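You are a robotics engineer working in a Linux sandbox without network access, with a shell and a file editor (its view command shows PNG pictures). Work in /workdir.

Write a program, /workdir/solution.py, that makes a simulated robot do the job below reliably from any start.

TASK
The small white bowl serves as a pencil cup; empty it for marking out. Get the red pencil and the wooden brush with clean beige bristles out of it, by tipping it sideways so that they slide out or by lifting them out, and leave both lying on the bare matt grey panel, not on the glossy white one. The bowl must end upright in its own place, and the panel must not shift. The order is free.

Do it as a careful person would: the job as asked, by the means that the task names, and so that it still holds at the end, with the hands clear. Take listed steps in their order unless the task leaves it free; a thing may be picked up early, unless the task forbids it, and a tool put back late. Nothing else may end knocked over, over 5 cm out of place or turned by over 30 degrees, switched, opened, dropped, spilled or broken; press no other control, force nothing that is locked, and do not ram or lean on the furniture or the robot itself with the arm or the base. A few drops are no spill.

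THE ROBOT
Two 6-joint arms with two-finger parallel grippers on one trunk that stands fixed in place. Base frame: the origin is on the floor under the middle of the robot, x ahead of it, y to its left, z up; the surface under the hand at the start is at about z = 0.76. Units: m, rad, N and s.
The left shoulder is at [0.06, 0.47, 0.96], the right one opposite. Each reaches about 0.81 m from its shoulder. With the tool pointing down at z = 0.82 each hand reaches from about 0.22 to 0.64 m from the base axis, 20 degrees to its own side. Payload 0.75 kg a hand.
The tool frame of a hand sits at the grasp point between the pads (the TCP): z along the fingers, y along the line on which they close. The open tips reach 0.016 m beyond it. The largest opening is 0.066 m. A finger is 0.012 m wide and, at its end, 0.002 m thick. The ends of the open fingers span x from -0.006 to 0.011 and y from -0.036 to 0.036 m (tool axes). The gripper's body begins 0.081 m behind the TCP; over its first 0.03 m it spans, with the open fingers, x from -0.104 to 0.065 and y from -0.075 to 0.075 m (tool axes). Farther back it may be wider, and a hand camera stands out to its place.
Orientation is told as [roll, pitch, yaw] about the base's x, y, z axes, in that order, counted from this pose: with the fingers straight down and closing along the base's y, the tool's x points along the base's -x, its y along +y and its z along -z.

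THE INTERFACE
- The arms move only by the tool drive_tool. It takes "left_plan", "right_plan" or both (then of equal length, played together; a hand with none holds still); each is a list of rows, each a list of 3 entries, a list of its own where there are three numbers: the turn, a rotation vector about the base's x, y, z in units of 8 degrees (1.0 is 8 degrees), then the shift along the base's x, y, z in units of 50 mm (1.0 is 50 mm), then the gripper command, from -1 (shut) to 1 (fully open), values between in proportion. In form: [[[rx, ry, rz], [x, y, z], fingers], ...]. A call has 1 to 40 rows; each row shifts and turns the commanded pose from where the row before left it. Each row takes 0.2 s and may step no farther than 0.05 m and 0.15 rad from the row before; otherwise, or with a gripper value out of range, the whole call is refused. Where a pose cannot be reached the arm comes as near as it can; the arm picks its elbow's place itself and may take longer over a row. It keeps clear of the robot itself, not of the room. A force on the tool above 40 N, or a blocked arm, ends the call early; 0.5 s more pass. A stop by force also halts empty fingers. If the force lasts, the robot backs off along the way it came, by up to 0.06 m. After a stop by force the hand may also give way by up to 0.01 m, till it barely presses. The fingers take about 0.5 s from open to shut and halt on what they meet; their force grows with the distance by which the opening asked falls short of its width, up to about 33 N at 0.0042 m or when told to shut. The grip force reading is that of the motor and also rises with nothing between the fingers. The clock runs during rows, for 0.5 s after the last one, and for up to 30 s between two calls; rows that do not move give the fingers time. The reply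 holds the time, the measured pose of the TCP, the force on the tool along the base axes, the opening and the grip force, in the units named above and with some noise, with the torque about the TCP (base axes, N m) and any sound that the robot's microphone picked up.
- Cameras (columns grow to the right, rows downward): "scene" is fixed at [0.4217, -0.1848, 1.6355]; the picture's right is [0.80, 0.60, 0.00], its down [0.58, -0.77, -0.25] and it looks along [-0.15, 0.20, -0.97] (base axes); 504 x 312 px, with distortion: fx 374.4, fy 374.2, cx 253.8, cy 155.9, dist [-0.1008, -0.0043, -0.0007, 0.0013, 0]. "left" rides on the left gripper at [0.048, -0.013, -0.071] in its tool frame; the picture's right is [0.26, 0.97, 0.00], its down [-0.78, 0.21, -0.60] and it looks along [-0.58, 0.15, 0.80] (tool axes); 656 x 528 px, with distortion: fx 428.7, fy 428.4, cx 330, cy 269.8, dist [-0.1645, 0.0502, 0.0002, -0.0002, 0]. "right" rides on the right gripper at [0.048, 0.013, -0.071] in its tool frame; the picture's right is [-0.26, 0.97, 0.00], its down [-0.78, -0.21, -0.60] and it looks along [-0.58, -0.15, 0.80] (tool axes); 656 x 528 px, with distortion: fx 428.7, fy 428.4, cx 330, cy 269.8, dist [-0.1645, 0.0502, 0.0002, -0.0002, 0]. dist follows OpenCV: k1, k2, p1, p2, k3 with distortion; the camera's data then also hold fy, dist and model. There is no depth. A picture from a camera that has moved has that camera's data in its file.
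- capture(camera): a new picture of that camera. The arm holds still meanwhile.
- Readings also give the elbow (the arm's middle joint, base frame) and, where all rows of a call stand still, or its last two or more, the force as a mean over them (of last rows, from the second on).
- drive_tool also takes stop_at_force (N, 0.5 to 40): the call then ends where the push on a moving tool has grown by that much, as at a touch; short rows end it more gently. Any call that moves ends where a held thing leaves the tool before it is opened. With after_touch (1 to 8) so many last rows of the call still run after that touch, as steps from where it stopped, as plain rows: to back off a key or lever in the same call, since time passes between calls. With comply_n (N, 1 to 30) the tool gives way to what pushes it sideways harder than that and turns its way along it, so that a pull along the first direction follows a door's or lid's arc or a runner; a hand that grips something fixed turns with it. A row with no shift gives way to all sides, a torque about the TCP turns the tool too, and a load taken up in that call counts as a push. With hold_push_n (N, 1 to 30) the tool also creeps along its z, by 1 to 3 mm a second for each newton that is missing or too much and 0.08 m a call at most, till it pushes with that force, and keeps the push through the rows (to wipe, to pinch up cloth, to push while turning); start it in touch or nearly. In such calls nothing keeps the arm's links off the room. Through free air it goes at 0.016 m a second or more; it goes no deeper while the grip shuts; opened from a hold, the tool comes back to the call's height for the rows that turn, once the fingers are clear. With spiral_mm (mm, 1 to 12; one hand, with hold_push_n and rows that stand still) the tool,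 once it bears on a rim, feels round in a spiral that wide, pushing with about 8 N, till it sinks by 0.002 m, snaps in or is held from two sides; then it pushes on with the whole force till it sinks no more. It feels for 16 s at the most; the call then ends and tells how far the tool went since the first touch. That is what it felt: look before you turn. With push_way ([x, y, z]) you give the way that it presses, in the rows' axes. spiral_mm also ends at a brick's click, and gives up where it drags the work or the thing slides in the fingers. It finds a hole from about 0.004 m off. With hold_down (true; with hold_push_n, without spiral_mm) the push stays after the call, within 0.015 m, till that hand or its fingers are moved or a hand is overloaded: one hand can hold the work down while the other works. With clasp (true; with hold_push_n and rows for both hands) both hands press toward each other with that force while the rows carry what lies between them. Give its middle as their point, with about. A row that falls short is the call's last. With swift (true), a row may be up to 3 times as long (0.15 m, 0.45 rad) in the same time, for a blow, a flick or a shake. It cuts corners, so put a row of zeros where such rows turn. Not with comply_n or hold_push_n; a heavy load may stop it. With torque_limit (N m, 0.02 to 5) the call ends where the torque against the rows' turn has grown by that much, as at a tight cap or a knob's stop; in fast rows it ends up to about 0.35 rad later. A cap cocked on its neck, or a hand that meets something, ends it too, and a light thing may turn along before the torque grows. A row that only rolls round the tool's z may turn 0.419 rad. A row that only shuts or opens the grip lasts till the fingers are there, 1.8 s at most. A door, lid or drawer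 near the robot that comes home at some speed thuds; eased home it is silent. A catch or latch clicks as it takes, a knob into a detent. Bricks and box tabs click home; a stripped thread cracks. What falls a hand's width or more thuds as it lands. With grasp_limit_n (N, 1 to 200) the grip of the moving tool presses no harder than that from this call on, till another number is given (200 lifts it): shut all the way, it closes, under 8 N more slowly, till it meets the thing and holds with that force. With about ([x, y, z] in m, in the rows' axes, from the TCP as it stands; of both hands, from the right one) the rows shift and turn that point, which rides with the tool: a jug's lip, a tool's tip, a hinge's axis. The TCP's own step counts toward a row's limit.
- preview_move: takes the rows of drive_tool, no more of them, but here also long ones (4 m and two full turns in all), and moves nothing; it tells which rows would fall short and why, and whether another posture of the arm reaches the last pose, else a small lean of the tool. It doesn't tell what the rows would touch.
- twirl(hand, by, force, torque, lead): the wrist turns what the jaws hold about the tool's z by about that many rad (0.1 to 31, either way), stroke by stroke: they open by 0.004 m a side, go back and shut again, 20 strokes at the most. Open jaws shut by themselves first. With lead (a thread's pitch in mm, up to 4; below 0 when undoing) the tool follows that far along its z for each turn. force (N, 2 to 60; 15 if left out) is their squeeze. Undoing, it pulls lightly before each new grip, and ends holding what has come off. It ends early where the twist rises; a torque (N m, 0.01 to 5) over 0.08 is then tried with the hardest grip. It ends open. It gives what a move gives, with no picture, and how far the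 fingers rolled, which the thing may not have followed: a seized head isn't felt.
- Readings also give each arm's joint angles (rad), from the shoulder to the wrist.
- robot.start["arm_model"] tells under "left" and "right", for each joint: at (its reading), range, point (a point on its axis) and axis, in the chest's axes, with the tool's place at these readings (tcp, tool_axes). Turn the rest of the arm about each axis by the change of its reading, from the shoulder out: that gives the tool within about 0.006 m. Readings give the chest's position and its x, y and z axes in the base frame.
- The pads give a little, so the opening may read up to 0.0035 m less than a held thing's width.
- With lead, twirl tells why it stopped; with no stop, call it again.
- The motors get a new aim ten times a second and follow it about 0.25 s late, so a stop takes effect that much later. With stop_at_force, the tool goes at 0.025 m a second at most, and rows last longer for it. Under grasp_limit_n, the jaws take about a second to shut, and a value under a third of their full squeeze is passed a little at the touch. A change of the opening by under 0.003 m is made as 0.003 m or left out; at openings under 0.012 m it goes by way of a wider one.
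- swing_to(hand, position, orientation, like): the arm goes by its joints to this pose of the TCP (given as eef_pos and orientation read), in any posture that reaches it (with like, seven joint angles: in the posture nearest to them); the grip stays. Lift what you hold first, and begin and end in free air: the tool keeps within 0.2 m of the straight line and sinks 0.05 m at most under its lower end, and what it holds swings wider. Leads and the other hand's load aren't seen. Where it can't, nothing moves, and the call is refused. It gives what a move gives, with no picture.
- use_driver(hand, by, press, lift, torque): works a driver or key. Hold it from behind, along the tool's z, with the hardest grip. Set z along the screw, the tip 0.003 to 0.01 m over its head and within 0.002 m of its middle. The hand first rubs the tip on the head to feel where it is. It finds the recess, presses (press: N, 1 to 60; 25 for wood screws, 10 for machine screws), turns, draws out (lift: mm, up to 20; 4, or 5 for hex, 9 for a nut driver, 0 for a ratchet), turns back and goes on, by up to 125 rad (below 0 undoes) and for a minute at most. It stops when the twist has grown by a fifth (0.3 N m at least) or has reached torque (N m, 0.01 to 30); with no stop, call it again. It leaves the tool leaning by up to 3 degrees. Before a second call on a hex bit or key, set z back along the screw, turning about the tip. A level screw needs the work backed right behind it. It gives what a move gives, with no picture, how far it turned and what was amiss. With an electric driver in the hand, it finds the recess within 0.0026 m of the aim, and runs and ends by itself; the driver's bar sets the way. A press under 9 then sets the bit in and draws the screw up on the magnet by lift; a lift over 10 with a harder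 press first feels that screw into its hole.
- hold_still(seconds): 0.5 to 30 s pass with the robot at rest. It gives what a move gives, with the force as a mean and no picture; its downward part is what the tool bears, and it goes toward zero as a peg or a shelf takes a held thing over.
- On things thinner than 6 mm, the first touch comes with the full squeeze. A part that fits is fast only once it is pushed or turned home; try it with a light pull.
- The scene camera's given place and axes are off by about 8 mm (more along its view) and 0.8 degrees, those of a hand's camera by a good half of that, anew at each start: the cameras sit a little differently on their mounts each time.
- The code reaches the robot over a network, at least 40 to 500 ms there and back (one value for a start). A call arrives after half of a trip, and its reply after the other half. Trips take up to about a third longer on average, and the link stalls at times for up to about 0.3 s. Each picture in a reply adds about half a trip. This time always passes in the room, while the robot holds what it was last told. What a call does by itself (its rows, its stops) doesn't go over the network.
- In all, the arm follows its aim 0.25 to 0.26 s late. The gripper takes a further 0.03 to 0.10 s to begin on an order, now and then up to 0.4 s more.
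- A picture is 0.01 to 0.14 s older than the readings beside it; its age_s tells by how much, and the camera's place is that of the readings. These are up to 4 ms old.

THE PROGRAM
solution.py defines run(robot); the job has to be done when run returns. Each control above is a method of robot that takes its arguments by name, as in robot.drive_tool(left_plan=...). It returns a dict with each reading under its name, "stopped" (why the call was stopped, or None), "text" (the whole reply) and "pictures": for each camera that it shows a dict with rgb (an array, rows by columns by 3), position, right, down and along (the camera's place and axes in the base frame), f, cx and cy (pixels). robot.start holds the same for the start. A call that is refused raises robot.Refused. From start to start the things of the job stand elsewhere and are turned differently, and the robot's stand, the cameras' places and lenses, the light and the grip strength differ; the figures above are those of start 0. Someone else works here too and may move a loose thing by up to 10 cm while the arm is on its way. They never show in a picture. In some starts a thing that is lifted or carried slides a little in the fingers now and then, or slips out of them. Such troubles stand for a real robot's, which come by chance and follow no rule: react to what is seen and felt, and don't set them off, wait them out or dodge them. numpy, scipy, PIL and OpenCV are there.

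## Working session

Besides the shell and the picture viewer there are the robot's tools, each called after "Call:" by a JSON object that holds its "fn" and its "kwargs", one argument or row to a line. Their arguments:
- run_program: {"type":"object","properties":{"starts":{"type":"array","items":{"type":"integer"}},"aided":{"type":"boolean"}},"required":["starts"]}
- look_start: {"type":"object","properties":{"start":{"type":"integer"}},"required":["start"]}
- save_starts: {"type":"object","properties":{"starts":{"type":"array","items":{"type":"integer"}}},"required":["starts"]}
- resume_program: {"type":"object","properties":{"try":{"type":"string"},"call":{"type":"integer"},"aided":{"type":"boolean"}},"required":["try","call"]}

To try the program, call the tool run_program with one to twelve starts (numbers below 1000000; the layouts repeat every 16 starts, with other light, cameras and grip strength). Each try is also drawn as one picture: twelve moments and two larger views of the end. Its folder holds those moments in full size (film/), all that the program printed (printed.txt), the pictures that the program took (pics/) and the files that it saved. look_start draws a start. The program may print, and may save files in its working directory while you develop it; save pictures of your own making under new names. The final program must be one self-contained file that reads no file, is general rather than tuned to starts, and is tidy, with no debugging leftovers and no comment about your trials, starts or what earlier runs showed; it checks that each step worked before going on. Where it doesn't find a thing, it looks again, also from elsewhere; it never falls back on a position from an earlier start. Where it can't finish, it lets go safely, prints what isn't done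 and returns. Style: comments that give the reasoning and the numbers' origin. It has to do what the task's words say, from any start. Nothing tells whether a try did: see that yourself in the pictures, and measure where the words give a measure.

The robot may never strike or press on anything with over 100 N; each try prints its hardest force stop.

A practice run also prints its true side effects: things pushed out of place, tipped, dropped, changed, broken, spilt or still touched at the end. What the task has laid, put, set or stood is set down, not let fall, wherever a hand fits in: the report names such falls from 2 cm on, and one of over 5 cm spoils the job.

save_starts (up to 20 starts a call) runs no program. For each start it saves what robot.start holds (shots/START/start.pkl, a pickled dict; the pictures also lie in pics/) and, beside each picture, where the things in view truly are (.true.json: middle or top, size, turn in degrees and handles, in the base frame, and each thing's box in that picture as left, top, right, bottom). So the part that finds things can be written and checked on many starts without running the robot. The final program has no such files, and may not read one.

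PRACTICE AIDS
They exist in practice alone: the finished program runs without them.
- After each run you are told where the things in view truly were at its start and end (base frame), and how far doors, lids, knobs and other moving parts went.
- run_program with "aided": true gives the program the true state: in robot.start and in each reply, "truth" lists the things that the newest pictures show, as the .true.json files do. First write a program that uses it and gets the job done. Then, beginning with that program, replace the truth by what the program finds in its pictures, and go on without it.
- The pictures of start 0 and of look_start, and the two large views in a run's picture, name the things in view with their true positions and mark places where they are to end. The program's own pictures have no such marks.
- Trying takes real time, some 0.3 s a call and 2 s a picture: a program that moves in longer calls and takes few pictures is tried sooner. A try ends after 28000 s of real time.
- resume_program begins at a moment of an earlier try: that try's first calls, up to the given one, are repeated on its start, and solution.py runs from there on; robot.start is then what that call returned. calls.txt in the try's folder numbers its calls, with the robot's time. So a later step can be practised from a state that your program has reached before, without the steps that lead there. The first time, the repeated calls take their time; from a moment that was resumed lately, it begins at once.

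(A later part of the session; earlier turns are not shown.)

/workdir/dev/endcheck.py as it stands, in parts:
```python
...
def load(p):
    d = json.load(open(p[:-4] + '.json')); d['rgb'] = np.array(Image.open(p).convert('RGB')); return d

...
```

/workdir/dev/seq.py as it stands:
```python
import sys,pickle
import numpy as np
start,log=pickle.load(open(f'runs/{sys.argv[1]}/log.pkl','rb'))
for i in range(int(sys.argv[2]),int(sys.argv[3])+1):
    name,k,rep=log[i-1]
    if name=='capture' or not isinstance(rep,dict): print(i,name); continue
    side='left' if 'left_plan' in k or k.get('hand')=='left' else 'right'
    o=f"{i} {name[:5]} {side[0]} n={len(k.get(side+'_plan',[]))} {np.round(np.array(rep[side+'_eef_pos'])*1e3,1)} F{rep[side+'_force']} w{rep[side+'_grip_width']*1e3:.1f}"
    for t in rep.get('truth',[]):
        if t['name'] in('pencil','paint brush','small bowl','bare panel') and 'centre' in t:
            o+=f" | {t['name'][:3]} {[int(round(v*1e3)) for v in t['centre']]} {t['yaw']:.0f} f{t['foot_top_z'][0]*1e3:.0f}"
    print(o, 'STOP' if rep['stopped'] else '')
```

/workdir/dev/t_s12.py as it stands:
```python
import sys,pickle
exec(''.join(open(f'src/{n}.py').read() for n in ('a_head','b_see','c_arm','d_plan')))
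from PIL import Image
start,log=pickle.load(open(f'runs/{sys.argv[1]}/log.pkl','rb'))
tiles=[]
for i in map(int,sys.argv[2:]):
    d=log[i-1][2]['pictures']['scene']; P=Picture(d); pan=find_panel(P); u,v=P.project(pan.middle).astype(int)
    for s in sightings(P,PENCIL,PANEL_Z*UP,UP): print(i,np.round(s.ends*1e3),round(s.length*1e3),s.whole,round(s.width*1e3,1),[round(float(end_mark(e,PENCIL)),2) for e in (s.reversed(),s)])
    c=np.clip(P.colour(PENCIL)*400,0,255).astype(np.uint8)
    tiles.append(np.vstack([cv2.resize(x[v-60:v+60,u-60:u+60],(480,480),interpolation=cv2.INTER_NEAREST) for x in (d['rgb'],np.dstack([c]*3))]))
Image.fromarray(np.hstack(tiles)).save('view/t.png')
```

```bash
cd /workdir && python dev/slides.py 027; python dev/ev.py 027; for r in 12 999999 16 4; do echo == $r; grep -v -E "bowls|close fit|panel \[" runs/027_start$r/notes.txt | cut -c1-200; done
```

```text
027_start6 penci -5,21,-18 foot18 | -0,-0,0 f56  -7,-11,8 f135  -4,-10,10 f48  -4,-10,10 f30  -4,-9,10 f21  -4,-9,10 f14
027_start69 paint 8,-1,-33 foot16 | 2,2,8 f75  1,3,-11 f92  1,4,-11 f32  1,3,-11 f17  1,4,-11 f9  1,3,-11 f7  0,4,-10 f7
027_start999999 penci -105,-7,11 foot18 | 22,119,0 f18
027_start0 n=149 pen m14 z772 bru m16 z772 gap39 dpanel 0/0 dbowl 0 | grasp 0/-1/0 0/0/0 -0/1/-3 -0/1/-2 | w 15.0 5.1 5.4 5.4 | rel 0/-2/3 0/1/0 -1/1/0 -1/0/1 | misfit 2.4
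       84 SETBACK Setback('the pencil is no longer under the hand')
027_start2 n=70 pen m12 z772 bru m9 z772 gap48 dpanel 0/0 dbowl 0 | grasp 2/-1/0 0/-1/-0 | w 12.9 3.3 | rel 1/1/1 1/-1/0 | misfit 2.7
027_start4 n=205 pen m11 z772 bru m15 z772 gap49 dpanel 0/0 dbowl 1 | grasp 0/-0/3 0/1/-1 0/-2/2 1/2/0 0/1/0 1/0/-4 | w 13.3 12.9 13.1 12.9 5.3 5.5 | rel 1/1/-0 1/-1/1 -1/0/-1 1/1/-1 0/0/1 | misfit 2.3
       52 SETBACK Setback('the brush is no longer under the hand')
       108 SETBACK Setback('the right arm stopped: stopped in row 25 (right hand): the held thing left the tool; the commanded pose is now the meas
027_start6 n=69 pen m6 z772 bru m14 z772 gap39 dpanel 0/0 dbowl 0 | grasp -2/1/-0 0/2/-0 | w 6.0 15.0 | rel -1/0/-1 1/1/-1 | misfit 6.2
027_start7 n=72 pen m14 z772 bru m16 z772 gap54 dpanel 0/0 dbowl 0 | grasp 0/1/-1 -2/-2/-0 | w 6.2 14.0 | rel 2/2/2 1/-0/1 | misfit 1.6
027_start10 n=102 pen m9 z772 bru m11 z772 gap51 dpanel 0/0 dbowl 1 | grasp -1/1/-0 -0/1/-0 -0/0/-0 | w 6.1 13.3 13.0 | rel 1/0/0 -1/2/-2 1/-0/1 | misfit 3.2
027_start12 n=134 pen m6 z772 bru m12 z772 gap47 dpanel 5/0 dbowl 0 | grasp -1/-0/-1 -0/0/-1 1/0/-1 -1/0/-0 | w 6.0 6.0 6.0 13.8 | rel 0/2/1 -2/-1/-2 0/-0/1 -2/-0/-0 | misfit 2.6
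027_start16 n=102 pen m13 z772 bru m13 z772 gap41 dpanel 0/0 dbowl 1 | grasp -1/1/0 -0/-0/1 -1/-0/-2 | w 14.8 5.6 5.6 | rel -1/-1/1 -2/-1/0 1/-0/0 | misfit 2.4
027_start18 n=69 pen m9 z772 bru m18 z772 gap47 dpanel 0/0 dbowl 0 | grasp -1/0/0 -2/1/-1 | w 13.5 6.3 | rel -2/1/-1 -0/-1/1 | misfit 2.9
027_start56 n=93 pen m15 z772 bru m13 z772 gap43 dpanel 0/1 dbowl 1 | grasp 1/0/1 -1/0/0 1/-1/2 | w 13.5 14.0 5.2 | rel -1/0/-2 0/-0/1 | misfit 2.1
       26 SETBACK Setback('the left arm stopped: stopped in row 7 (left hand): the held thing left the tool; the commanded pose is now the measured
027_start69 n=119 pen m15 z772 bru m13 z772 gap52 dpanel 0/-1 dbowl 0 | grasp 1/-0/1 1/-0/2 -1/-1/-4 | w 13.1 4.6 5.3 | rel -0/-1/2 1/-2/2 0/1/-1 | misfit 27.7
       85 SETBACK Setback('the pencil has moved')
027_start999999 n=199 pen m4 z772 bru m15 z772 gap47 dpanel 0/0 dbowl 0 | grasp -1/0/-1 -6/-1/-9 0/-1/-0 -0/-0/-0 0/-0/3 1/-2/-2 | w 13.6 0.0 12.8 12.8 4.4 6.0 | rel -0/2/-1 0/1/-0 0/-1/-1 -2/1/-2 1/-1/-0 | misfit 27.0
       52 SETBACK Setback('the brush has moved')
       72 SETBACK Setback('the fingers missed the brush')
== 12
  5    TRUE pencil [435.  99. 810.] -90.0 23 [0.778, 0.842]
  5    TRUE paint brush [460.  99. 809.] -93.0 20 [0.776, 0.842]
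  5 plan [right c=1.9 final=True s=-12 way=-1 lean=15 -> [bru [ 412.  -131.3  772. ] yaw 67.0 rise 0.0]]
  7    TRUE small bowl [450.  60. 786.] -90.0 0 [0.76, 0.811]
 15 plan [right c=3.0 final=True s=-22 way=-1 lean=15 -> [pen [ 411.5 -112.5  771.8] yaw 70.4 rise 0.0]]
 23 at grasp [-0.8 -0.  -0.6] [ 0.33 -0.1  -0.  ]
 24 grip 0.0060
 25    TRUE pencil [432.  99. 810.] -89.0 24 [0.777, 0.843]
 27    TRUE pencil [430. 105. 857.] -89.0 25 [0.824, 0.89]
 29    TRUE pencil [ 412. -116.  907.] -114.0 14 [0.899, 0.915]
 33 at release [0.4 1.8 0.9] [pen [ 411.8 -110.7  782.3] yaw 70.4 rise 0.1]
 38    TRUE pencil [ 415. -117.  772.] -115.0 18 [0.767, 0.777]
 38 plan [right c=0.2 final=True s=-0 way=-1 lean=0 -> [pen [ 412.  -115.3  771.8] yaw 67.0 rise 0.0]]
 46 plan [right c=0.2 final=True s=-0 way=-1 lean=0 -> [pen [ 411.1 -112.   771.8] yaw 70.4 rise 0.0]]
 54 at grasp [-0.1  0.2 -1.4] [ 0.05  0.05 -0.59]
 55 eased [ 0.6 -2.7  2.2]
 56 grip 0.0060
 57    TRUE pencil [ 417. -118.  774.] -114.0 13 [0.769, 0.779]
 59    TRUE pencil [ 419. -114.  836.] -114.0 13 [0.83, 0.841]
 61    TRUE pencil [ 410. -116.  879.] -113.0 14 [0.875, 0.884]
 65 at release [-2.1 -0.7 -1.8] [pen [ 408.9 -112.7  772. ] yaw 70.9 rise -0.3]
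 70    TRUE pencil [ 407. -117.  772.] -114.0 18 [0.767, 0.777]
 70 plan [right c=0.2 final=True s=-0 way=-1 lean=0 -> [pen [ 410.  -113.3  771.8] yaw 67.0 rise 0.0]]
 78 plan [right c=0.2 final=True s=-0 way=-1 lean=0 -> [pen [ 411.5 -112.1  771.8] yaw 70.4 rise 0.0]]
 86 at grasp [ 0.6  0.5 -0.9] [ 0.01  0.31 -0.24]
 87 grip 0.0060
 88    TRUE pencil [ 406. -116.  773.] -114.0 17 [0.768, 0.778]
 90    TRUE pencil [ 408. -113.  831.] -114.0 34 [0.824, 0.838]
 92    TRUE pencil [ 409. -114.  871.] -113.0 34 [0.865, 0.876]
 96 at release [ 0.2 -0.2  0.6] [pen [ 411.7 -112.2  777. ] yaw 70.4 rise 0.0]
101    TRUE pencil [ 410. -115.  772.] -114.0 36 [0.766, 0.777]
101 plan [left c=2.2 final=True s=-6 way=1 lean=-30 -> [bru [ 350.1 -111.7  772. ] yaw 77.0 rise 0.0]]
111 plan [left c=2.7 final=True s=-6 way=1 lean=-30 -> [bru [ 343.6 -113.7  772. ] yaw 79.1 rise 0.0]]
119 at grasp [-0.6  0.2 -0.4] [ 0.19 -0.16  0.02]
120 grip 0.0138
123    TRUE paint brush [460. 108. 856.] -93.0 21 [0.823, 0.889]
123    TRUE small bowl [450.  60. 786.] -88.0 0 [0.76, 0.811]
125    TRUE paint brush [ 343. -113.  877.] -99.0 3 [0.871, 0.884]
129 at release [-1.8 -0.1 -0.2] [bru [ 341.8 -113.8  782. ] yaw 78.9 rise -0.2]
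134    TRUE paint brush [ 341. -114.  772.] -100.0 0 [0.767, 0.777]
134 cpu 12.1
== 999999
  5    TRUE pencil [435. 149. 810.] -90.0 23 [0.778, 0.842]
  5    TRUE paint brush [460. 149. 809.] -93.0 20 [0.776, 0.842]
  5 plan [left c=3.4 final=False s=-4 way=1 lean=-10 -> [bru [300.  45. 764.] yaw 90.0 rise 0.0]]
  7    TRUE small bowl [450. 110. 786.] -90.0 0 [0.76, 0.811]
 15 plan [left c=3.2 final=False s=-9 way=1 lean=-5 -> [bru [300.  30. 764.] yaw 75.0 rise 0.0]]
 23 at grasp [-0.9  0.2 -1.4] [ 0.27 -0.48 -0.31]
 24 grip 0.0136
 25    TRUE pencil [435. 149. 810.] -89.0 23 [0.778, 0.842]
 27    TRUE paint brush [461. 155. 858.] -92.0 20 [0.826, 0.89]
 27    TRUE small bowl [450. 110. 786.] -89.0 0 [0.76, 0.811]
 29    TRUE paint brush [304.  31. 877.] -108.0 1 [0.873, 0.882]
 33 at release [-0.3  1.9 -1.3] [bru [299.6  32.  770.5] yaw 75.2 rise 0.1]
 38    TRUE paint brush [300.  33. 764.] -108.0 0 [0.759, 0.769]
 38 plan [right c=0.1 final=True s=-0 way=-1 lean=0 -> [bru [ 437.4 -125.9  772. ] yaw 106.0 rise 0.0]]
 48 plan [right c=0.1 final=True s=-0 way=-1 lean=0 -> [bru [ 437.5 -122.   772. ] yaw 105.6 rise 0.0]]
 52    TRUE paint brush [339.  77. 764.] -108.0 0 [0.759, 0.769]
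 52 SETBACK Setback('the brush has moved')
 55 plan [right c=2.4 final=True s=-17 way=-1 lean=10 -> [bru [ 437.4 -121.9  772. ] yaw 106.0 rise 0.0]]
 63 plan [right c=2.5 final=True s=-17 way=-1 lean=10 -> [bru [ 437.4 -121.6  772. ] yaw 105.6 rise 0.0]]
 71 at grasp [-5.8 -0.9 -9.1] [ 0.2  -0.56  0.14]
 72 grip 0.0000
 72 SETBACK Setback('the fingers missed the brush')
 75    TRUE paint brush [340.  87. 764.] -108.0 0 [0.759, 0.769]
 75 plan [left c=3.7 final=False s=-0 way=1 lean=-0 -> [bru [270.  30. 764.] yaw 90.0 rise 0.0]]
 83 plan [left c=3.6 final=False s=-0 way=1 lean=-0 -> [bru [270.  30. 764.] yaw 90.0 rise 0.0]]
 91 at grasp [ 0.4 -0.8 -0. ] [ 0.12  0.04 -0.19]
 92 grip 0.0128
 95    TRUE paint brush [341.  85. 830.] -109.0 0 [0.825, 0.835]
 97    TRUE paint brush [275.  35. 869.] -93.0 1 [0.863, 0.875]
101 at release [ 0.2  1.3 -0.2] [bru [270.2  31.4 769.4] yaw 89.9 rise 0.2]
106    TRUE paint brush [272.  37. 764.] -94.0 0 [0.759, 0.769]
106 plan [right c=2.2 final=True s=-0 way=-1 lean=0 -> [bru [ 437.4 -123.9  772. ] yaw 106.0 rise 0.0]]
114 plan [right c=2.2 final=True s=-0 way=-1 lean=0 -> [bru [ 437.2 -121.9  772. ] yaw 105.6 rise 0.0]]
122 at grasp [-0.4 -0.3 -0. ] [-0.21 -0.34 -0.25]
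123 grip 0.0128
124    TRUE paint brush [275.  37. 764.] -94.0 0 [0.759, 0.769]
126    TRUE paint brush [275.  38. 830.] -94.0 1 [0.825, 0.834]
128    TRUE paint brush [ 435. -126.  870.] -75.0 1 [0.865, 0.875]
132 at release [ 0.2 -1.2 -0.9] [bru [ 437.4 -123.1  776.8] yaw 105.3 rise -0.1]
137    TRUE paint brush [ 437. -127.  772.] -77.0 0 [0.767, 0.777]
137 plan [left c=3.9 final=False s=-14 way=1 lean=-5 -> [pen [285.   45.  763.8] yaw 90.0 rise 0.0]]
145 plan [left c=4.0 final=False s=-14 way=1 lean=-10 -> [pen [300.   30.  763.8] yaw 75.0 rise 0.0]]
153 at grasp [ 0.5 -0.5  2.7] [-0.12  0.12  0.  ]
154 grip 0.0044
155    TRUE pencil [434. 149. 811.] -88.0 24 [0.778, 0.843]
157    TRUE pencil [436. 155. 868.] -89.0 23 [0.835, 0.901]
159    TRUE pencil [305.  35. 891.] -108.0 13 [0.886, 0.896]
163 at release [-1.5  1.3 -1.5] [pen [298.6  31.3 775. ] yaw 74.6 rise 0.3]
168    TRUE pencil [301.  36. 764.] -109.0 18 [0.759, 0.769]
168 plan [right c=0.3 final=True s=-0 way=-1 lean=0 -> [pen [ 397.3 -156.5  771.8] yaw 106.0 rise 0.0]]
176 plan [right c=0.4 final=True s=-0 way=-1 lean=0 -> [pen [ 395.1 -151.8  771.8] yaw 105.7 rise 0.0]]
184 at grasp [ 0.6 -1.6 -1.9] [0.01 0.02 0.39]
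185 grip 0.0060
186    TRUE pencil [307.  33. 766.] -110.0 1 [0.762, 0.77]
188    TRUE pencil [307.  33. 834.] -109.0 23 [0.829, 0.84]
190    TRUE pencil [ 396. -161.  878.] -75.0 23 [0.872, 0.884]
194 at release [ 0.7 -0.9 -0.1] [pen [ 395.9 -152.7  775.2] yaw 105.7 rise 0.0]
199    TRUE pencil [ 396. -162.  772.] -76.0 18 [0.767, 0.777]
199 cpu 24.2
== 16
  5    TRUE pencil [435. 149. 810.] -90.0 23 [0.778, 0.842]
  5    TRUE paint brush [460. 149. 809.] -93.0 20 [0.776, 0.842]
  5    TRUE small bowl [450. 110. 786.] -90.0 0 [0.76, 0.811]
  5 plan [left c=4.2 final=True s=-6 way=1 lean=-35 -> [bru [ 361.4 -104.5  772. ] yaw 168.0 rise 0.0]]
 15 plan [left c=4.2 final=True s=-11 way=1 lean=-35 -> [bru [344.2 -90.6 772. ] yaw 176.5 rise 0.0]]
 23 at grasp [-0.9  0.6  0.1] [0.07 0.11 0.31]
 24 grip 0.0148
 25    TRUE pencil [436. 149. 810.] -90.0 23 [0.778, 0.842]
 25    TRUE paint brush [462. 148. 810.] -94.0 20 [0.777, 0.843]
 25    TRUE small bowl [451. 109. 786.] -90.0 0 [0.76, 0.811]
 27    TRUE pencil [436. 148. 810.] -90.0 23 [0.778, 0.842]
 27    TRUE paint brush [463. 157. 854.] -93.0 21 [0.821, 0.887]
 29    TRUE paint brush [333. -94. 886.] -5.0 3 [0.878, 0.893]
 33 at release [-1.3 -0.9  1. ] [bru [342.9 -91.4 782.8] yaw 176.2 rise -0.0]
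 38    TRUE paint brush [333. -99. 772.] -7.0 0 [0.767, 0.777]
 38 plan [left c=5.2 final=False s=-14 way=1 lean=-5 -> [pen [270.   75.  763.8] yaw 90.0 rise 0.0]]
 46 plan [left c=4.9 final=False s=-14 way=1 lean=-5 -> [pen [270.   75.  763.8] yaw 90.0 rise 0.0]]
 54 at grasp [-0.4 -0.3  0.6] [-0.05  0.    0.22]
 55 grip 0.0056
 56    TRUE pencil [435. 149. 810.] -91.0 20 [0.779, 0.841]
 56    TRUE small bowl [450. 110. 786.] -91.0 1 [0.759, 0.813]
 58    TRUE pencil [436. 155. 861.] -90.0 20 [0.83, 0.892]
 58    TRUE small bowl [450. 109. 786.] -91.0 0 [0.76, 0.811]
 60    TRUE pencil [270.  74. 897.] -93.0 15 [0.89, 0.904]
 64 at release [-1.7 -1.3  0.2] [pen [268.4  73.6 774.6] yaw 89.9 rise -0.1]
 69    TRUE pencil [267.  72. 764.] -94.0 18 [0.759, 0.769]
 69 plan [right c=0.7 final=True s=-1 way=-1 lean=5 -> [pen [ 362.7 -144.6  771.8] yaw -2.0 rise 0.0]]
 79 plan [right c=0.8 final=True s=-1 way=-1 lean=5 -> [pen [ 359.  -153.3  771.8] yaw -1.0 rise 0.0]]
 87 at grasp [-0.9 -0.2 -2. ] [-0.18 -0.27  0.13]
 88 grip 0.0056
 89    TRUE pencil [268.  72. 765.] -94.0 17 [0.76, 0.77]
 91    TRUE pencil [266.  71. 826.] -95.0 17 [0.82, 0.831]
 93    TRUE pencil [ 358. -148.  877.] -180.0 19 [0.87, 0.883]
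 97 at release [ 1.2 -0.1  0.2] [pen [ 360.3 -153.4  776. ] yaw -1.2 rise 0.1]
102    TRUE pencil [ 358. -150.  772.] -180.0 18 [0.767, 0.777]
102 cpu 10.4
== 4
  5    TRUE pencil [485. 199. 810.] -90.0 23 [0.778, 0.842]
  5    TRUE paint brush [510. 199. 809.] -93.0 20 [0.776, 0.842]
  5 plan [left c=5.2 final=False s=-9 way=1 lean=-10 -> [bru [315.  45. 764.] yaw 105.0 rise 0.0]]
  7    TRUE small bowl [500. 160. 786.] -90.0 0 [0.76, 0.811]
 15 plan [left c=4.4 final=False s=-4 way=1 lean=-5 -> [bru [330.  45. 764.] yaw 105.0 rise 0.0]]
 23 at grasp [ 0.  -0.5  3. ] [ 0.14  0.04 -0.21]
 24 grip 0.0133
 25    TRUE pencil [486. 199. 810.] -90.0 23 [0.778, 0.842]
 25    TRUE small bowl [500. 160. 786.] -91.0 0 [0.76, 0.811]
 27    TRUE paint brush [512. 206. 865.] -93.0 20 [0.832, 0.898]
 27    TRUE small bowl [501. 160. 786.] -90.0 0 [0.76, 0.811]
 29    TRUE paint brush [332.  50. 874.] -74.0 3 [0.868, 0.879]
 33 at release [ 1.1  0.7 -0.5] [bru [331.1  45.7 776. ] yaw 104.9 rise 0.1]
 38    TRUE paint brush [335.  53. 764.] -77.0 0 [0.759, 0.769]
 38 plan [right c=0.5 final=True s=-5 way=-1 lean=0 -> [bru [ 454.1 -142.9  772. ] yaw 103.0 rise 0.0]]
 48 plan [right c=0.5 final=True s=-1 way=-1 lean=5 -> [bru [ 455.2 -137.1  772. ] yaw 105.1 rise 0.0]]
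 52    TRUE paint brush [419.  67. 764.] -70.0 0 [0.759, 0.769]
 52 SETBACK Setback('the brush is no longer under the hand')
 55 plan [left c=4.2 final=False s=-0 way=1 lean=-0 -> [bru [330.  45. 764.] yaw 105.0 rise 0.0]]
 63 plan [left c=4.1 final=False s=-0 way=1 lean=-0 -> [bru [330.  45. 764.] yaw 105.0 rise 0.0]]
 71 at grasp [ 0.4  1.  -0.9] [-0.15 -0.02  0.08]
 72 grip 0.0129
 73    TRUE paint brush [421.  67. 764.] -71.0 1 [0.759, 0.769]
 75    TRUE paint brush [424.  64. 834.] -70.0 1 [0.829, 0.84]
 77    TRUE paint brush [332.  52. 875.] -75.0 2 [0.868, 0.882]
 81 at release [ 1.  -1.1  1.3] [bru [331.1  43.9 769.9] yaw 104.9 rise 0.0]
 82 eased [ 0.2 -0.2  1.5]
 87    TRUE paint brush [332.  53. 764.] -75.0 0 [0.759, 0.769]
 87 plan [right c=1.3 final=True s=-5 way=1 lean=-0 -> [bru [ 454.1 -142.9  772. ] yaw -77.0 rise 0.0]]
 95 plan [right c=1.4 final=True s=-5 way=1 lean=-0 -> [bru [ 455.2 -137.5  772. ] yaw -74.9 rise 0.0]]
103 at grasp [ 0.4 -1.8  1.8] [ 0.04 -0.02 -0.64]
104 grip 0.0131
105    TRUE paint brush [329.  52. 764.] -74.0 0 [0.759, 0.769]
107    TRUE paint brush [330.  52. 820.] -74.0 2 [0.816, 0.825]
108 STOPPED stopped in row 25 (right hand): the held thing left the tool; the commanded pose is now the measured one time: 199.3 | left_eef_pos: [0.3099, 0.4721, 1.0127] | left_orientation: [0.002, -0
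108 SETBACK Setback('the right arm stopped: stopped in row 25 (right hand): the held thing left the tool; the commanded pose is now the measured one')
112    TRUE paint brush [374. -27. 769.] 92.0 4 [0.759, 0.778]
112 plan [right c=2.0 final=True s=15 way=1 lean=-0 -> [bru [ 456.1 -138.9  772. ] yaw -77.0 rise 0.0]]
120 plan [right c=2.0 final=True s=15 way=1 lean=-0 -> [bru [ 455.2 -137.4  772. ] yaw -74.9 rise 0.0]]
128 at grasp [0.8 1.9 0.4] [-0.43  0.35 -0.08]
129 grip 0.0129
130    TRUE paint brush [373. -27. 769.] 92.0 3 [0.759, 0.778]
132    TRUE paint brush [374. -27. 829.] 92.0 3 [0.82, 0.837]
134    TRUE paint brush [ 457. -137.  890.] 105.0 1 [0.884, 0.895]
138 at release [-0.7  0.  -1.1] [bru [ 454.5 -137.4  777.4] yaw -74.8 rise 0.1]
143    TRUE paint brush [ 455. -138.  772.] 106.0 0 [0.767, 0.777]
143 plan [left c=5.3 final=False s=-9 way=1 lean=-10 -> [pen [345.   45.  763.8] yaw 90.0 rise 0.0]]
151 plan [left c=4.9 final=False s=-9 way=1 lean=-10 -> [pen [330.   45.  763.8] yaw 105.0 rise 0.0]]
159 at grasp [0.5 0.7 0.5] [-0.17  0.16 -0.53]
160 grip 0.0053
161    TRUE pencil [486. 199. 811.] -89.0 34 [0.778, 0.844]
163    TRUE pencil [487. 206. 866.] -89.0 33 [0.834, 0.899]
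165    TRUE pencil [333.  51. 883.] -74.0 29 [0.878, 0.888]
169 at release [ 0.7  0.7 -1. ] [pen [330.7  45.7 773.4] yaw 105.4 rise -0.1]
174    TRUE pencil [329.  52. 764.] -74.0 18 [0.759, 0.769]
174 plan [right c=0.6 final=True s=-0 way=-1 lean=0 -> [pen [ 410.5 -173.2  771.8] yaw 103.0 rise 0.0]]
182 plan [right c=0.7 final=True s=-1 way=-1 lean=5 -> [pen [ 412.7 -166.8  771.8] yaw 105.1 rise 0.0]]
190 at grasp [ 1.2  0.2 -3.6] [-0.05  0.41 -0.34]
191 grip 0.0055
192    TRUE pencil [329.  55. 764.] -74.0 39 [0.758, 0.77]
194    TRUE pencil [330.  62. 825.] -74.0 38 [0.819, 0.832]
196    TRUE pencil [ 412. -165.  877.] -75.0 39 [0.871, 0.884]
200 at release [0.4 0.  1. ] [pen [ 413.1 -166.8  775.1] yaw 104.8 rise 0.1]
205    TRUE pencil [ 412. -165.  772.] -74.0 36 [0.766, 0.777]
205 cpu 24.1
```

```bash
cd /workdir && python dev/t_s12.py 027_start12 38 70 101 134; grep survey runs/027_start12/notes.txt
```

```text
38 [[ 409. -140.  768.]
 [ 440.  -72.  768.]] 75 (np.True_, np.True_) 8.2 [0.01, 0.21]
70 [[ 401. -140.  768.]
 [ 431.  -72.  768.]] 74 (np.True_, np.True_) 8.2 [0.0, 0.22]
70 [[ 647. -105.  768.]
 [ 714.  -98.  768.]] 67 (np.True_, np.True_) 14.4 [0.55, 0.07]
101 [[ 380. -194.  768.]
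 [ 435.  -70.  768.]] 135 (np.True_, np.True_) 8.2 [0.0, 0.22]
134 [[ 380. -194.  768.]
 [ 435.  -70.  768.]] 135 (np.True_, np.True_) 8.2 [0.0, 0.23]
  5 survey [panel [ 388. -130.] yaw -3.0] [448.  48. 811.] [pen [432.4  87.3 811. ] yaw 91.0 rise 19.3] [bru [458.1  85.8 811. ] yaw 87.1 rise 19.8]
 38 survey [panel [ 388. -114.] yaw -3.0] [448.  66. 811.] [pen [426.4 -83.6 768. ] yaw 65.3 rise 0.0] [bru [457.5 103.1 811. ] yaw 87.3 rise 19.8]
 70 survey [panel [ 386. -112.] yaw -3.0] [446.  68. 811.] [pen [417. -82. 768.] yaw 66.3 rise 0.0] [bru [456.5 104.6 811.1] yaw 87.2 rise 19.8]
101 survey [panel [ 394. -114.] yaw -3.0] [448.  68. 811.] [pen [ 409.8 -108.4  768. ] yaw 66.4 rise 0.0] [bru [458.1 104.6 811. ] yaw 87.2 rise 19.8]
134 survey [panel [ 390. -118.] yaw -3.0] [446.  64. 811.] [pen [ 407.1 -113.   768. ] yaw 66.3 rise 0.0] [bru [ 338.1 -114.5  768. ] yaw 81.0 rise 0.0]
```

View /workdir/view/t.png

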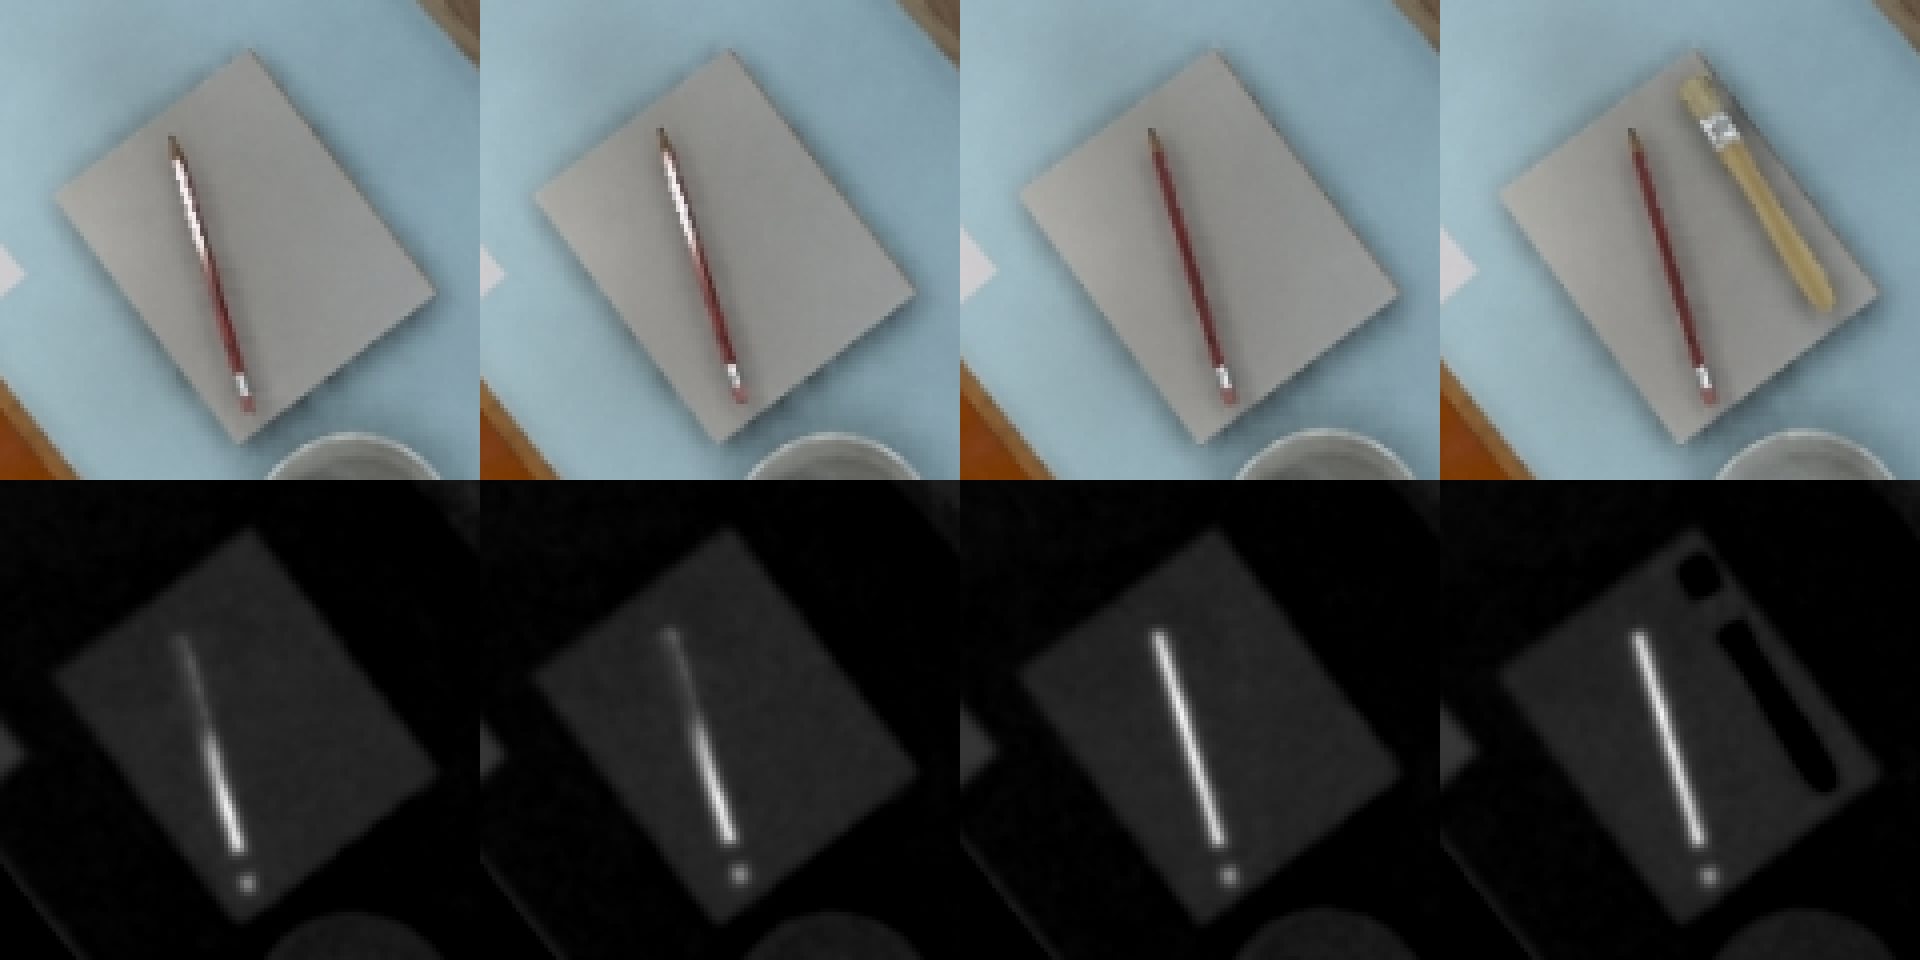

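```bash
cd /workdir && python dev/seq.py 027_start12 50 68 | cut -c1-190;  python dev/seq.py 027_start12 82 99 | cut -c1-190
```

```text
50 capture
51 drive r n=1 [ 420.5 -111.   814.9] F[-12.7, -11.8, 1.5] w17.8 | pen [415, -117, 772] -115 f767 | pai [460, 99, 809] -93 f776 | bar [389, -119, 764] -4 f760 | sma [450, 60, 786] -90 f760 
52 drive r n=4 [ 417.5 -114.2  800.3] F[1.4, 2.3, 4.8] w17.8 | pen [415, -117, 772] -115 f767 | pai [460, 99, 809] -93 f776 | bar [389, -119, 764] -4 f760 | sma [450, 60, 786] -90 f760 
53 drive r n=4 [ 414.6 -111.2  786.3] F[1.2, 0.0, 5.5] w17.8 | pen [415, -117, 772] -115 f767 | pai [460, 99, 809] -93 f776 | bar [389, -119, 764] -4 f760 | sma [450, 60, 786] -90 f760 
54 drive r n=3 [ 416.4 -112.9  782. ] F[-12.5, -11.8, 6.4] w18.0 | pen [415, -117, 772] -115 f767 | pai [460, 99, 809] -93 f776 | bar [389, -119, 764] -4 f760 | sma [450, 60, 786] -90 f760 
55 drive r n=4 [ 417.2 -115.7  782.8] F[1.8, 3.1, -8.8] w17.8 | pen [415, -117, 772] -115 f767 | pai [460, 99, 809] -93 f776 | bar [389, -119, 764] -4 f760 | sma [450, 60, 786] -90 f760 
56 drive r n=1 [ 418.3 -115.9  784. ] F[7.2, 7.2, -1.0] w6.0 | pen [417, -118, 774] -114 f769 | pai [460, 99, 809] -93 f776 | bar [389, -119, 764] -4 f760 | sma [450, 60, 786] -90 f760 
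57 capture
58 drive r n=7 [ 420.4 -112.3  846.3] F[5.2, 6.6, -6.0] w6.0 | pen [419, -114, 836] -114 f830 | pai [460, 99, 809] -93 f776 | bar [389, -119, 764] -4 f760 | sma [450, 60, 786] -90 f760 
59 capture
60 drive r n=4 [ 412.  -114.2  890.3] F[15.9, 15.7, -1.1] w6.0 | pen [410, -116, 880] -113 f875 | pai [460, 99, 809] -93 f776 | bar [389, -119, 764] -4 f760 | sma [450, 60, 786] -90 f760 
61 capture
62 drive r n=6 [ 410.8 -115.1  817.5] F[1.8, 2.4, 5.2] w6.0 | pen [409, -117, 807] -114 f801 | pai [460, 99, 809] -93 f776 | bar [389, -119, 764] -4 f760 | sma [450, 60, 786] -90 f760 
63 drive r n=4 [ 410.9 -113.7  802.5] F[2.0, 1.5, 6.3] w6.0 | pen [410, -116, 792] -114 f787 | pai [460, 99, 809] -93 f776 | bar [389, -119, 764] -4 f760 | sma [450, 60, 786] -90 f760 
64 drive r n=4 [ 409.  -114.   792.8] F[3.2, 2.6, 4.8] w6.0 | pen [408, -116, 783] -115 f777 | pai [460, 99, 809] -93 f776 | bar [389, -119, 764] -4 f760 | sma [450, 60, 786] -90 f760 
65 drive r n=3 [ 408.3 -114.7  786.1] F[-3.5, -3.4, 4.9] w6.0 | pen [407, -117, 776] -114 f770 | pai [460, 99, 809] -93 f776 | bar [389, -119, 764] -4 f760 | sma [450, 60, 786] -90 f760 
66 drive r n=1 [ 409.1 -114.9  785.9] F[0.1, -1.6, 4.5] w18.1 | pen [407, -117, 772] -114 f767 | pai [460, 99, 809] -93 f776 | bar [389, -119, 764] -4 f760 | sma [450, 60, 786] -90 f760 
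67 drive r n=6 [ 411.  -110.7  820.7] F[5.4, 5.2, -6.8] w18.1 | pen [407, -117, 772] -114 f767 | pai [460, 99, 809] -93 f776 | bar [389, -119, 764] -4 f760 | sma [450, 60, 786] -90 f760 
68 drive r n=4 [ 411.  -110.4  906.4] F[-1.5, 0.3, -8.6] w18.1 | pen [407, -117, 772] -114 f767 | pai [460, 99, 809] -93 f776 | bar [389, -119, 764] -4 f760 | sma [450, 60, 786] -90 f760 
82 capture
83 drive r n=1 [ 411.9 -112.   814.5] F[-9.8, -9.3, 2.9] w18.5 | pen [407, -117, 772] -114 f767 | pai [460, 99, 809] -93 f776 | bar [389, -119, 764] -4 f760 | sma [450, 60, 786] -90 f760 
84 drive r n=4 [ 407.8 -113.7  801. ] F[2.4, 2.5, 5.5] w18.5 | pen [407, -117, 772] -114 f767 | pai [460, 99, 809] -93 f776 | bar [389, -119, 764] -4 f760 | sma [450, 60, 786] -90 f760 
85 drive r n=4 [ 407.6 -111.6  785.7] F[1.3, 2.0, 5.1] w18.5 | pen [407, -117, 772] -114 f767 | pai [460, 99, 809] -93 f776 | bar [389, -119, 764] -4 f760 | sma [450, 60, 786] -90 f760 
86 drive r n=3 [ 407.7 -113.2  782.1] F[-5.1, -4.9, 7.7] w18.7 | pen [407, -117, 772] -114 f767 | pai [460, 99, 809] -93 f776 | bar [389, -119, 764] -4 f760 | sma [450, 60, 786] -90 f760 
87 drive r n=1 [ 407.8 -112.7  782.1] F[-2.1, -1.2, 8.4] w6.0 | pen [406, -116, 773] -114 f768 | pai [460, 99, 809] -93 f776 | bar [394, -121, 764] -4 f760 | sma [450, 60, 786] -90 f760 
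88 capture
89 drive r n=8 [ 409.9 -109.9  840.9] F[-1.6, -0.5, -8.9] w5.6 | pen [408, -113, 831] -114 f824 | pai [460, 99, 809] -93 f776 | bar [394, -121, 764] -4 f760 | sma [450, 60, 786] -90 f760 
90 capture
91 drive r n=5 [ 411.3 -111.5  881.1] F[-13.9, -13.5, -2.0] w5.6 | pen [409, -114, 871] -113 f865 | pai [460, 99, 809] -93 f776 | bar [394, -121, 764] -4 f760 | sma [450, 60, 786] -90 f760 
92 capture
93 drive r n=5 [ 411.6 -112.3  816.7] F[2.4, 4.2, 5.1] w5.6 | pen [410, -115, 806] -114 f801 | pai [460, 99, 809] -93 f776 | bar [394, -121, 764] -4 f760 | sma [450, 60, 786] -90 f760 
94 drive r n=4 [ 412.2 -112.   802.2] F[2.9, 3.1, 5.3] w5.5 | pen [410, -115, 792] -114 f787 | pai [460, 99, 809] -93 f776 | bar [394, -121, 764] -4 f760 | sma [450, 60, 786] -90 f760 
95 drive r n=4 [ 410.9 -113.1  792.1] F[-0.2, -0.1, 5.5] w5.5 | pen [409, -116, 782] -114 f776 | pai [460, 99, 809] -93 f776 | bar [394, -121, 764] -4 f760 | sma [450, 60, 786] -90 f760 
96 drive r n=3 [ 411.7 -112.3  788.4] F[-0.4, 0.0, 4.4] w5.5 | pen [410, -115, 779] -114 f773 | pai [460, 99, 809] -93 f776 | bar [394, -121, 764] -4 f760 | sma [450, 60, 786] -90 f760 
97 drive r n=1 [ 412.5 -111.6  787.8] F[2.9, 2.9, 4.5] w17.5 | pen [410, -115, 772] -114 f766 | pai [460, 99, 809] -93 f776 | bar [394, -121, 764] -4 f760 | sma [450, 60, 786] -90 f760 
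98 drive r n=6 [ 413.  -110.7  821.2] F[-1.9, -0.7, -8.4] w17.5 | pen [410, -115, 772] -114 f766 | pai [460, 99, 809] -93 f776 | bar [394, -121, 764] -4 f760 | sma [450, 60, 786] -90 f760 
99 drive r n=4 [ 413.1 -111.3  905.5] F[-0.4, -1.0, -7.8] w17.5 | pen [410, -115, 772] -114 f766 | pai [460, 99, 809] -93 f776 | bar [394, -121, 764] -4 f760 | sma [450, 60, 786] -90 f760 
```

```bash
cd /workdir && python dev/seq.py 027_start999999 63 75 | cut -c1-190; sed -n '/^ 63/,/^ 75/p' runs/027_start999999/notes.txt | cut -c1-200; python - <<'E'
import pickle
start,log=pickle.load(open('runs/027_start999999/log.pkl','rb'))
for i in (68,69,70,71): print(i, log[i-1][2]['right_joint angles'])
E
```

```text
63 capture
64 drive r n=6 [308.7  60.8 840.6] F[0.4, -0.3, 5.2] w66.0 | pen [435, 149, 810] -89 f778 | pai [339, 77, 764] -108 f759 | sma [450, 110, 786] -89 f760 | bar [415, -138, 764] 35 f760 
65 capture
66 drive r n=3 [333.3  60.9 803.2] F[-11.9, -22.5, 3.1] w66.0 | pen [435, 149, 810] -89 f778 | pai [339, 77, 764] -108 f759 | sma [450, 110, 786] -89 f760 | bar [415, -138, 764] 35 f760 
67 capture
68 drive r n=1 [335.   63.6 803.2] F[-6.7, -12.5, 2.9] w22.4 | pen [435, 149, 810] -89 f778 | pai [339, 77, 764] -108 f759 | sma [450, 110, 786] -89 f760 | bar [415, -138, 764] 35 f760 
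69 drive r n=4 [335.9  64.5 789.7] F[-8.1, -15.8, 4.4] w22.4 | pen [435, 149, 810] -89 f778 | pai [339, 77, 764] -108 f759 | sma [450, 110, 786] -89 f760 | bar [415, -138, 764] 35 f760 
70 drive r n=4 [337.3  68.2 780.1] F[-0.3, -2.7, 7.4] w22.4 | pen [435, 149, 810] -89 f778 | pai [340, 82, 764] -108 f759 | sma [450, 110, 786] -89 f760 | bar [415, -138, 764] 35 f760 
71 drive r n=4 [338.   70.8 779.4] F[-10.5, -23.8, 13.9] w22.4 | pen [435, 149, 810] -89 f778 | pai [340, 85, 764] -108 f759 | sma [450, 110, 786] -89 f760 | bar [415, -138, 764] 35 f760 
72 drive r n=1 [337.   73.5 779.8] F[2.9, 6.2, 14.1] w0.0 | pen [435, 149, 810] -89 f778 | pai [340, 87, 764] -108 f759 | sma [450, 110, 786] -89 f760 | bar [415, -138, 764] 35 f760 
73 drive r n=7 [335.   73.6 901.5] F[0.5, 0.2, -8.9] w0.0 | pen [435, 149, 810] -89 f778 | pai [340, 87, 764] -108 f759 | sma [450, 110, 786] -89 f760 | bar [415, -138, 764] 35 f760 
74 drive r n=19 [ 308.4 -468.2 1005.3] F[1.9, 0.6, -9.3] w66.0 | pen [435, 149, 810] -89 f778 | pai [340, 87, 764] -108 f759 
75 capture
 63 bowls [455.9 126.5 811. ]
 63 plan [right c=2.5 final=True s=-17 way=-1 lean=10 -> [bru [ 437.4 -121.6  772. ] yaw 105.6 rise 0.0]]
 65 close fit [bru [342.2  84.5 760.6] yaw 72.2 rise 1.8] 2.4 <118 w15.0 11> [  0.  25. -75.]
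 67 close fit [bru [341.2  83.7 760. ] yaw 72.3 rise 1.8] 3.1 <119 w14.8 11> [  0.   0. -35.]
 71 at grasp [-5.8 -0.9 -9.1] [ 0.2  -0.56  0.14]
 72 grip 0.0000
 72 SETBACK Setback('the fingers missed the brush')
 75    TRUE paint brush [340.  87. 764.] -108.0 0 [0.759, 0.769]
68 [1.103, 0.941, 0.0, 0.93, -0.028, 1.089, -0.15]
69 [1.101, 0.97, 0.0, 0.918, -0.021, 1.077, -0.162]
70 [1.105, 0.993, 0.0, 0.911, -0.033, 1.047, -0.15]
71 [1.105, 1.011, 0.0, 0.874, -0.031, 1.07, -0.148]
```

```bash
cd /workdir && python - <<'E'
import pickle
from PIL import Image
import numpy as np
start,log=pickle.load(open('runs/027_start999999/log.pkl','rb'))
ims=[log[i-1][2]['pictures']['right']['rgb'] for i in (63,65,67)]
Image.fromarray(np.hstack(ims)).save('view/t.png')
for i in (68,69,70,71,72): print(i, log[i-1][2]['right_eef_pos'], log[i-1][2]['right_orientation'], list(log[i-1][2].get('pictures',{})))
E
sed -n '/^ 55/,/^ 63/p' runs/027_start999999/notes.txt | cut -c1-200
```

```text
68 [0.335, 0.0636, 0.8032] [-0.054, -0.176, 1.267] []
69 [0.3359, 0.0645, 0.7897] [-0.049, -0.171, 1.276] []
70 [0.3373, 0.0682, 0.7801] [-0.061, -0.185, 1.272] []
71 [0.338, 0.0708, 0.7794] [-0.058, -0.18, 1.271] []
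72 [0.337, 0.0735, 0.7798] [-0.052, -0.19, 1.267] []
 55 survey [panel [ 418. -136.] yaw 36.0] [452. 112. 811.] [pen [434.8 151.  811. ] yaw 92.3 rise 20.4] [bru [340.1  76.4 768. ] yaw 72.1 rise 0.0]
 55 plan [right c=2.4 final=True s=-17 way=-1 lean=10 -> [bru [ 437.4 -121.9  772. ] yaw 106.0 rise 0.0]]
 57 panel [panel [ 417.9 -135.5] yaw 35.6] [0.  0.  0.5] [ 2.88  2.34 -0.01]
 63 bowls [455.9 126.5 811. ]
```

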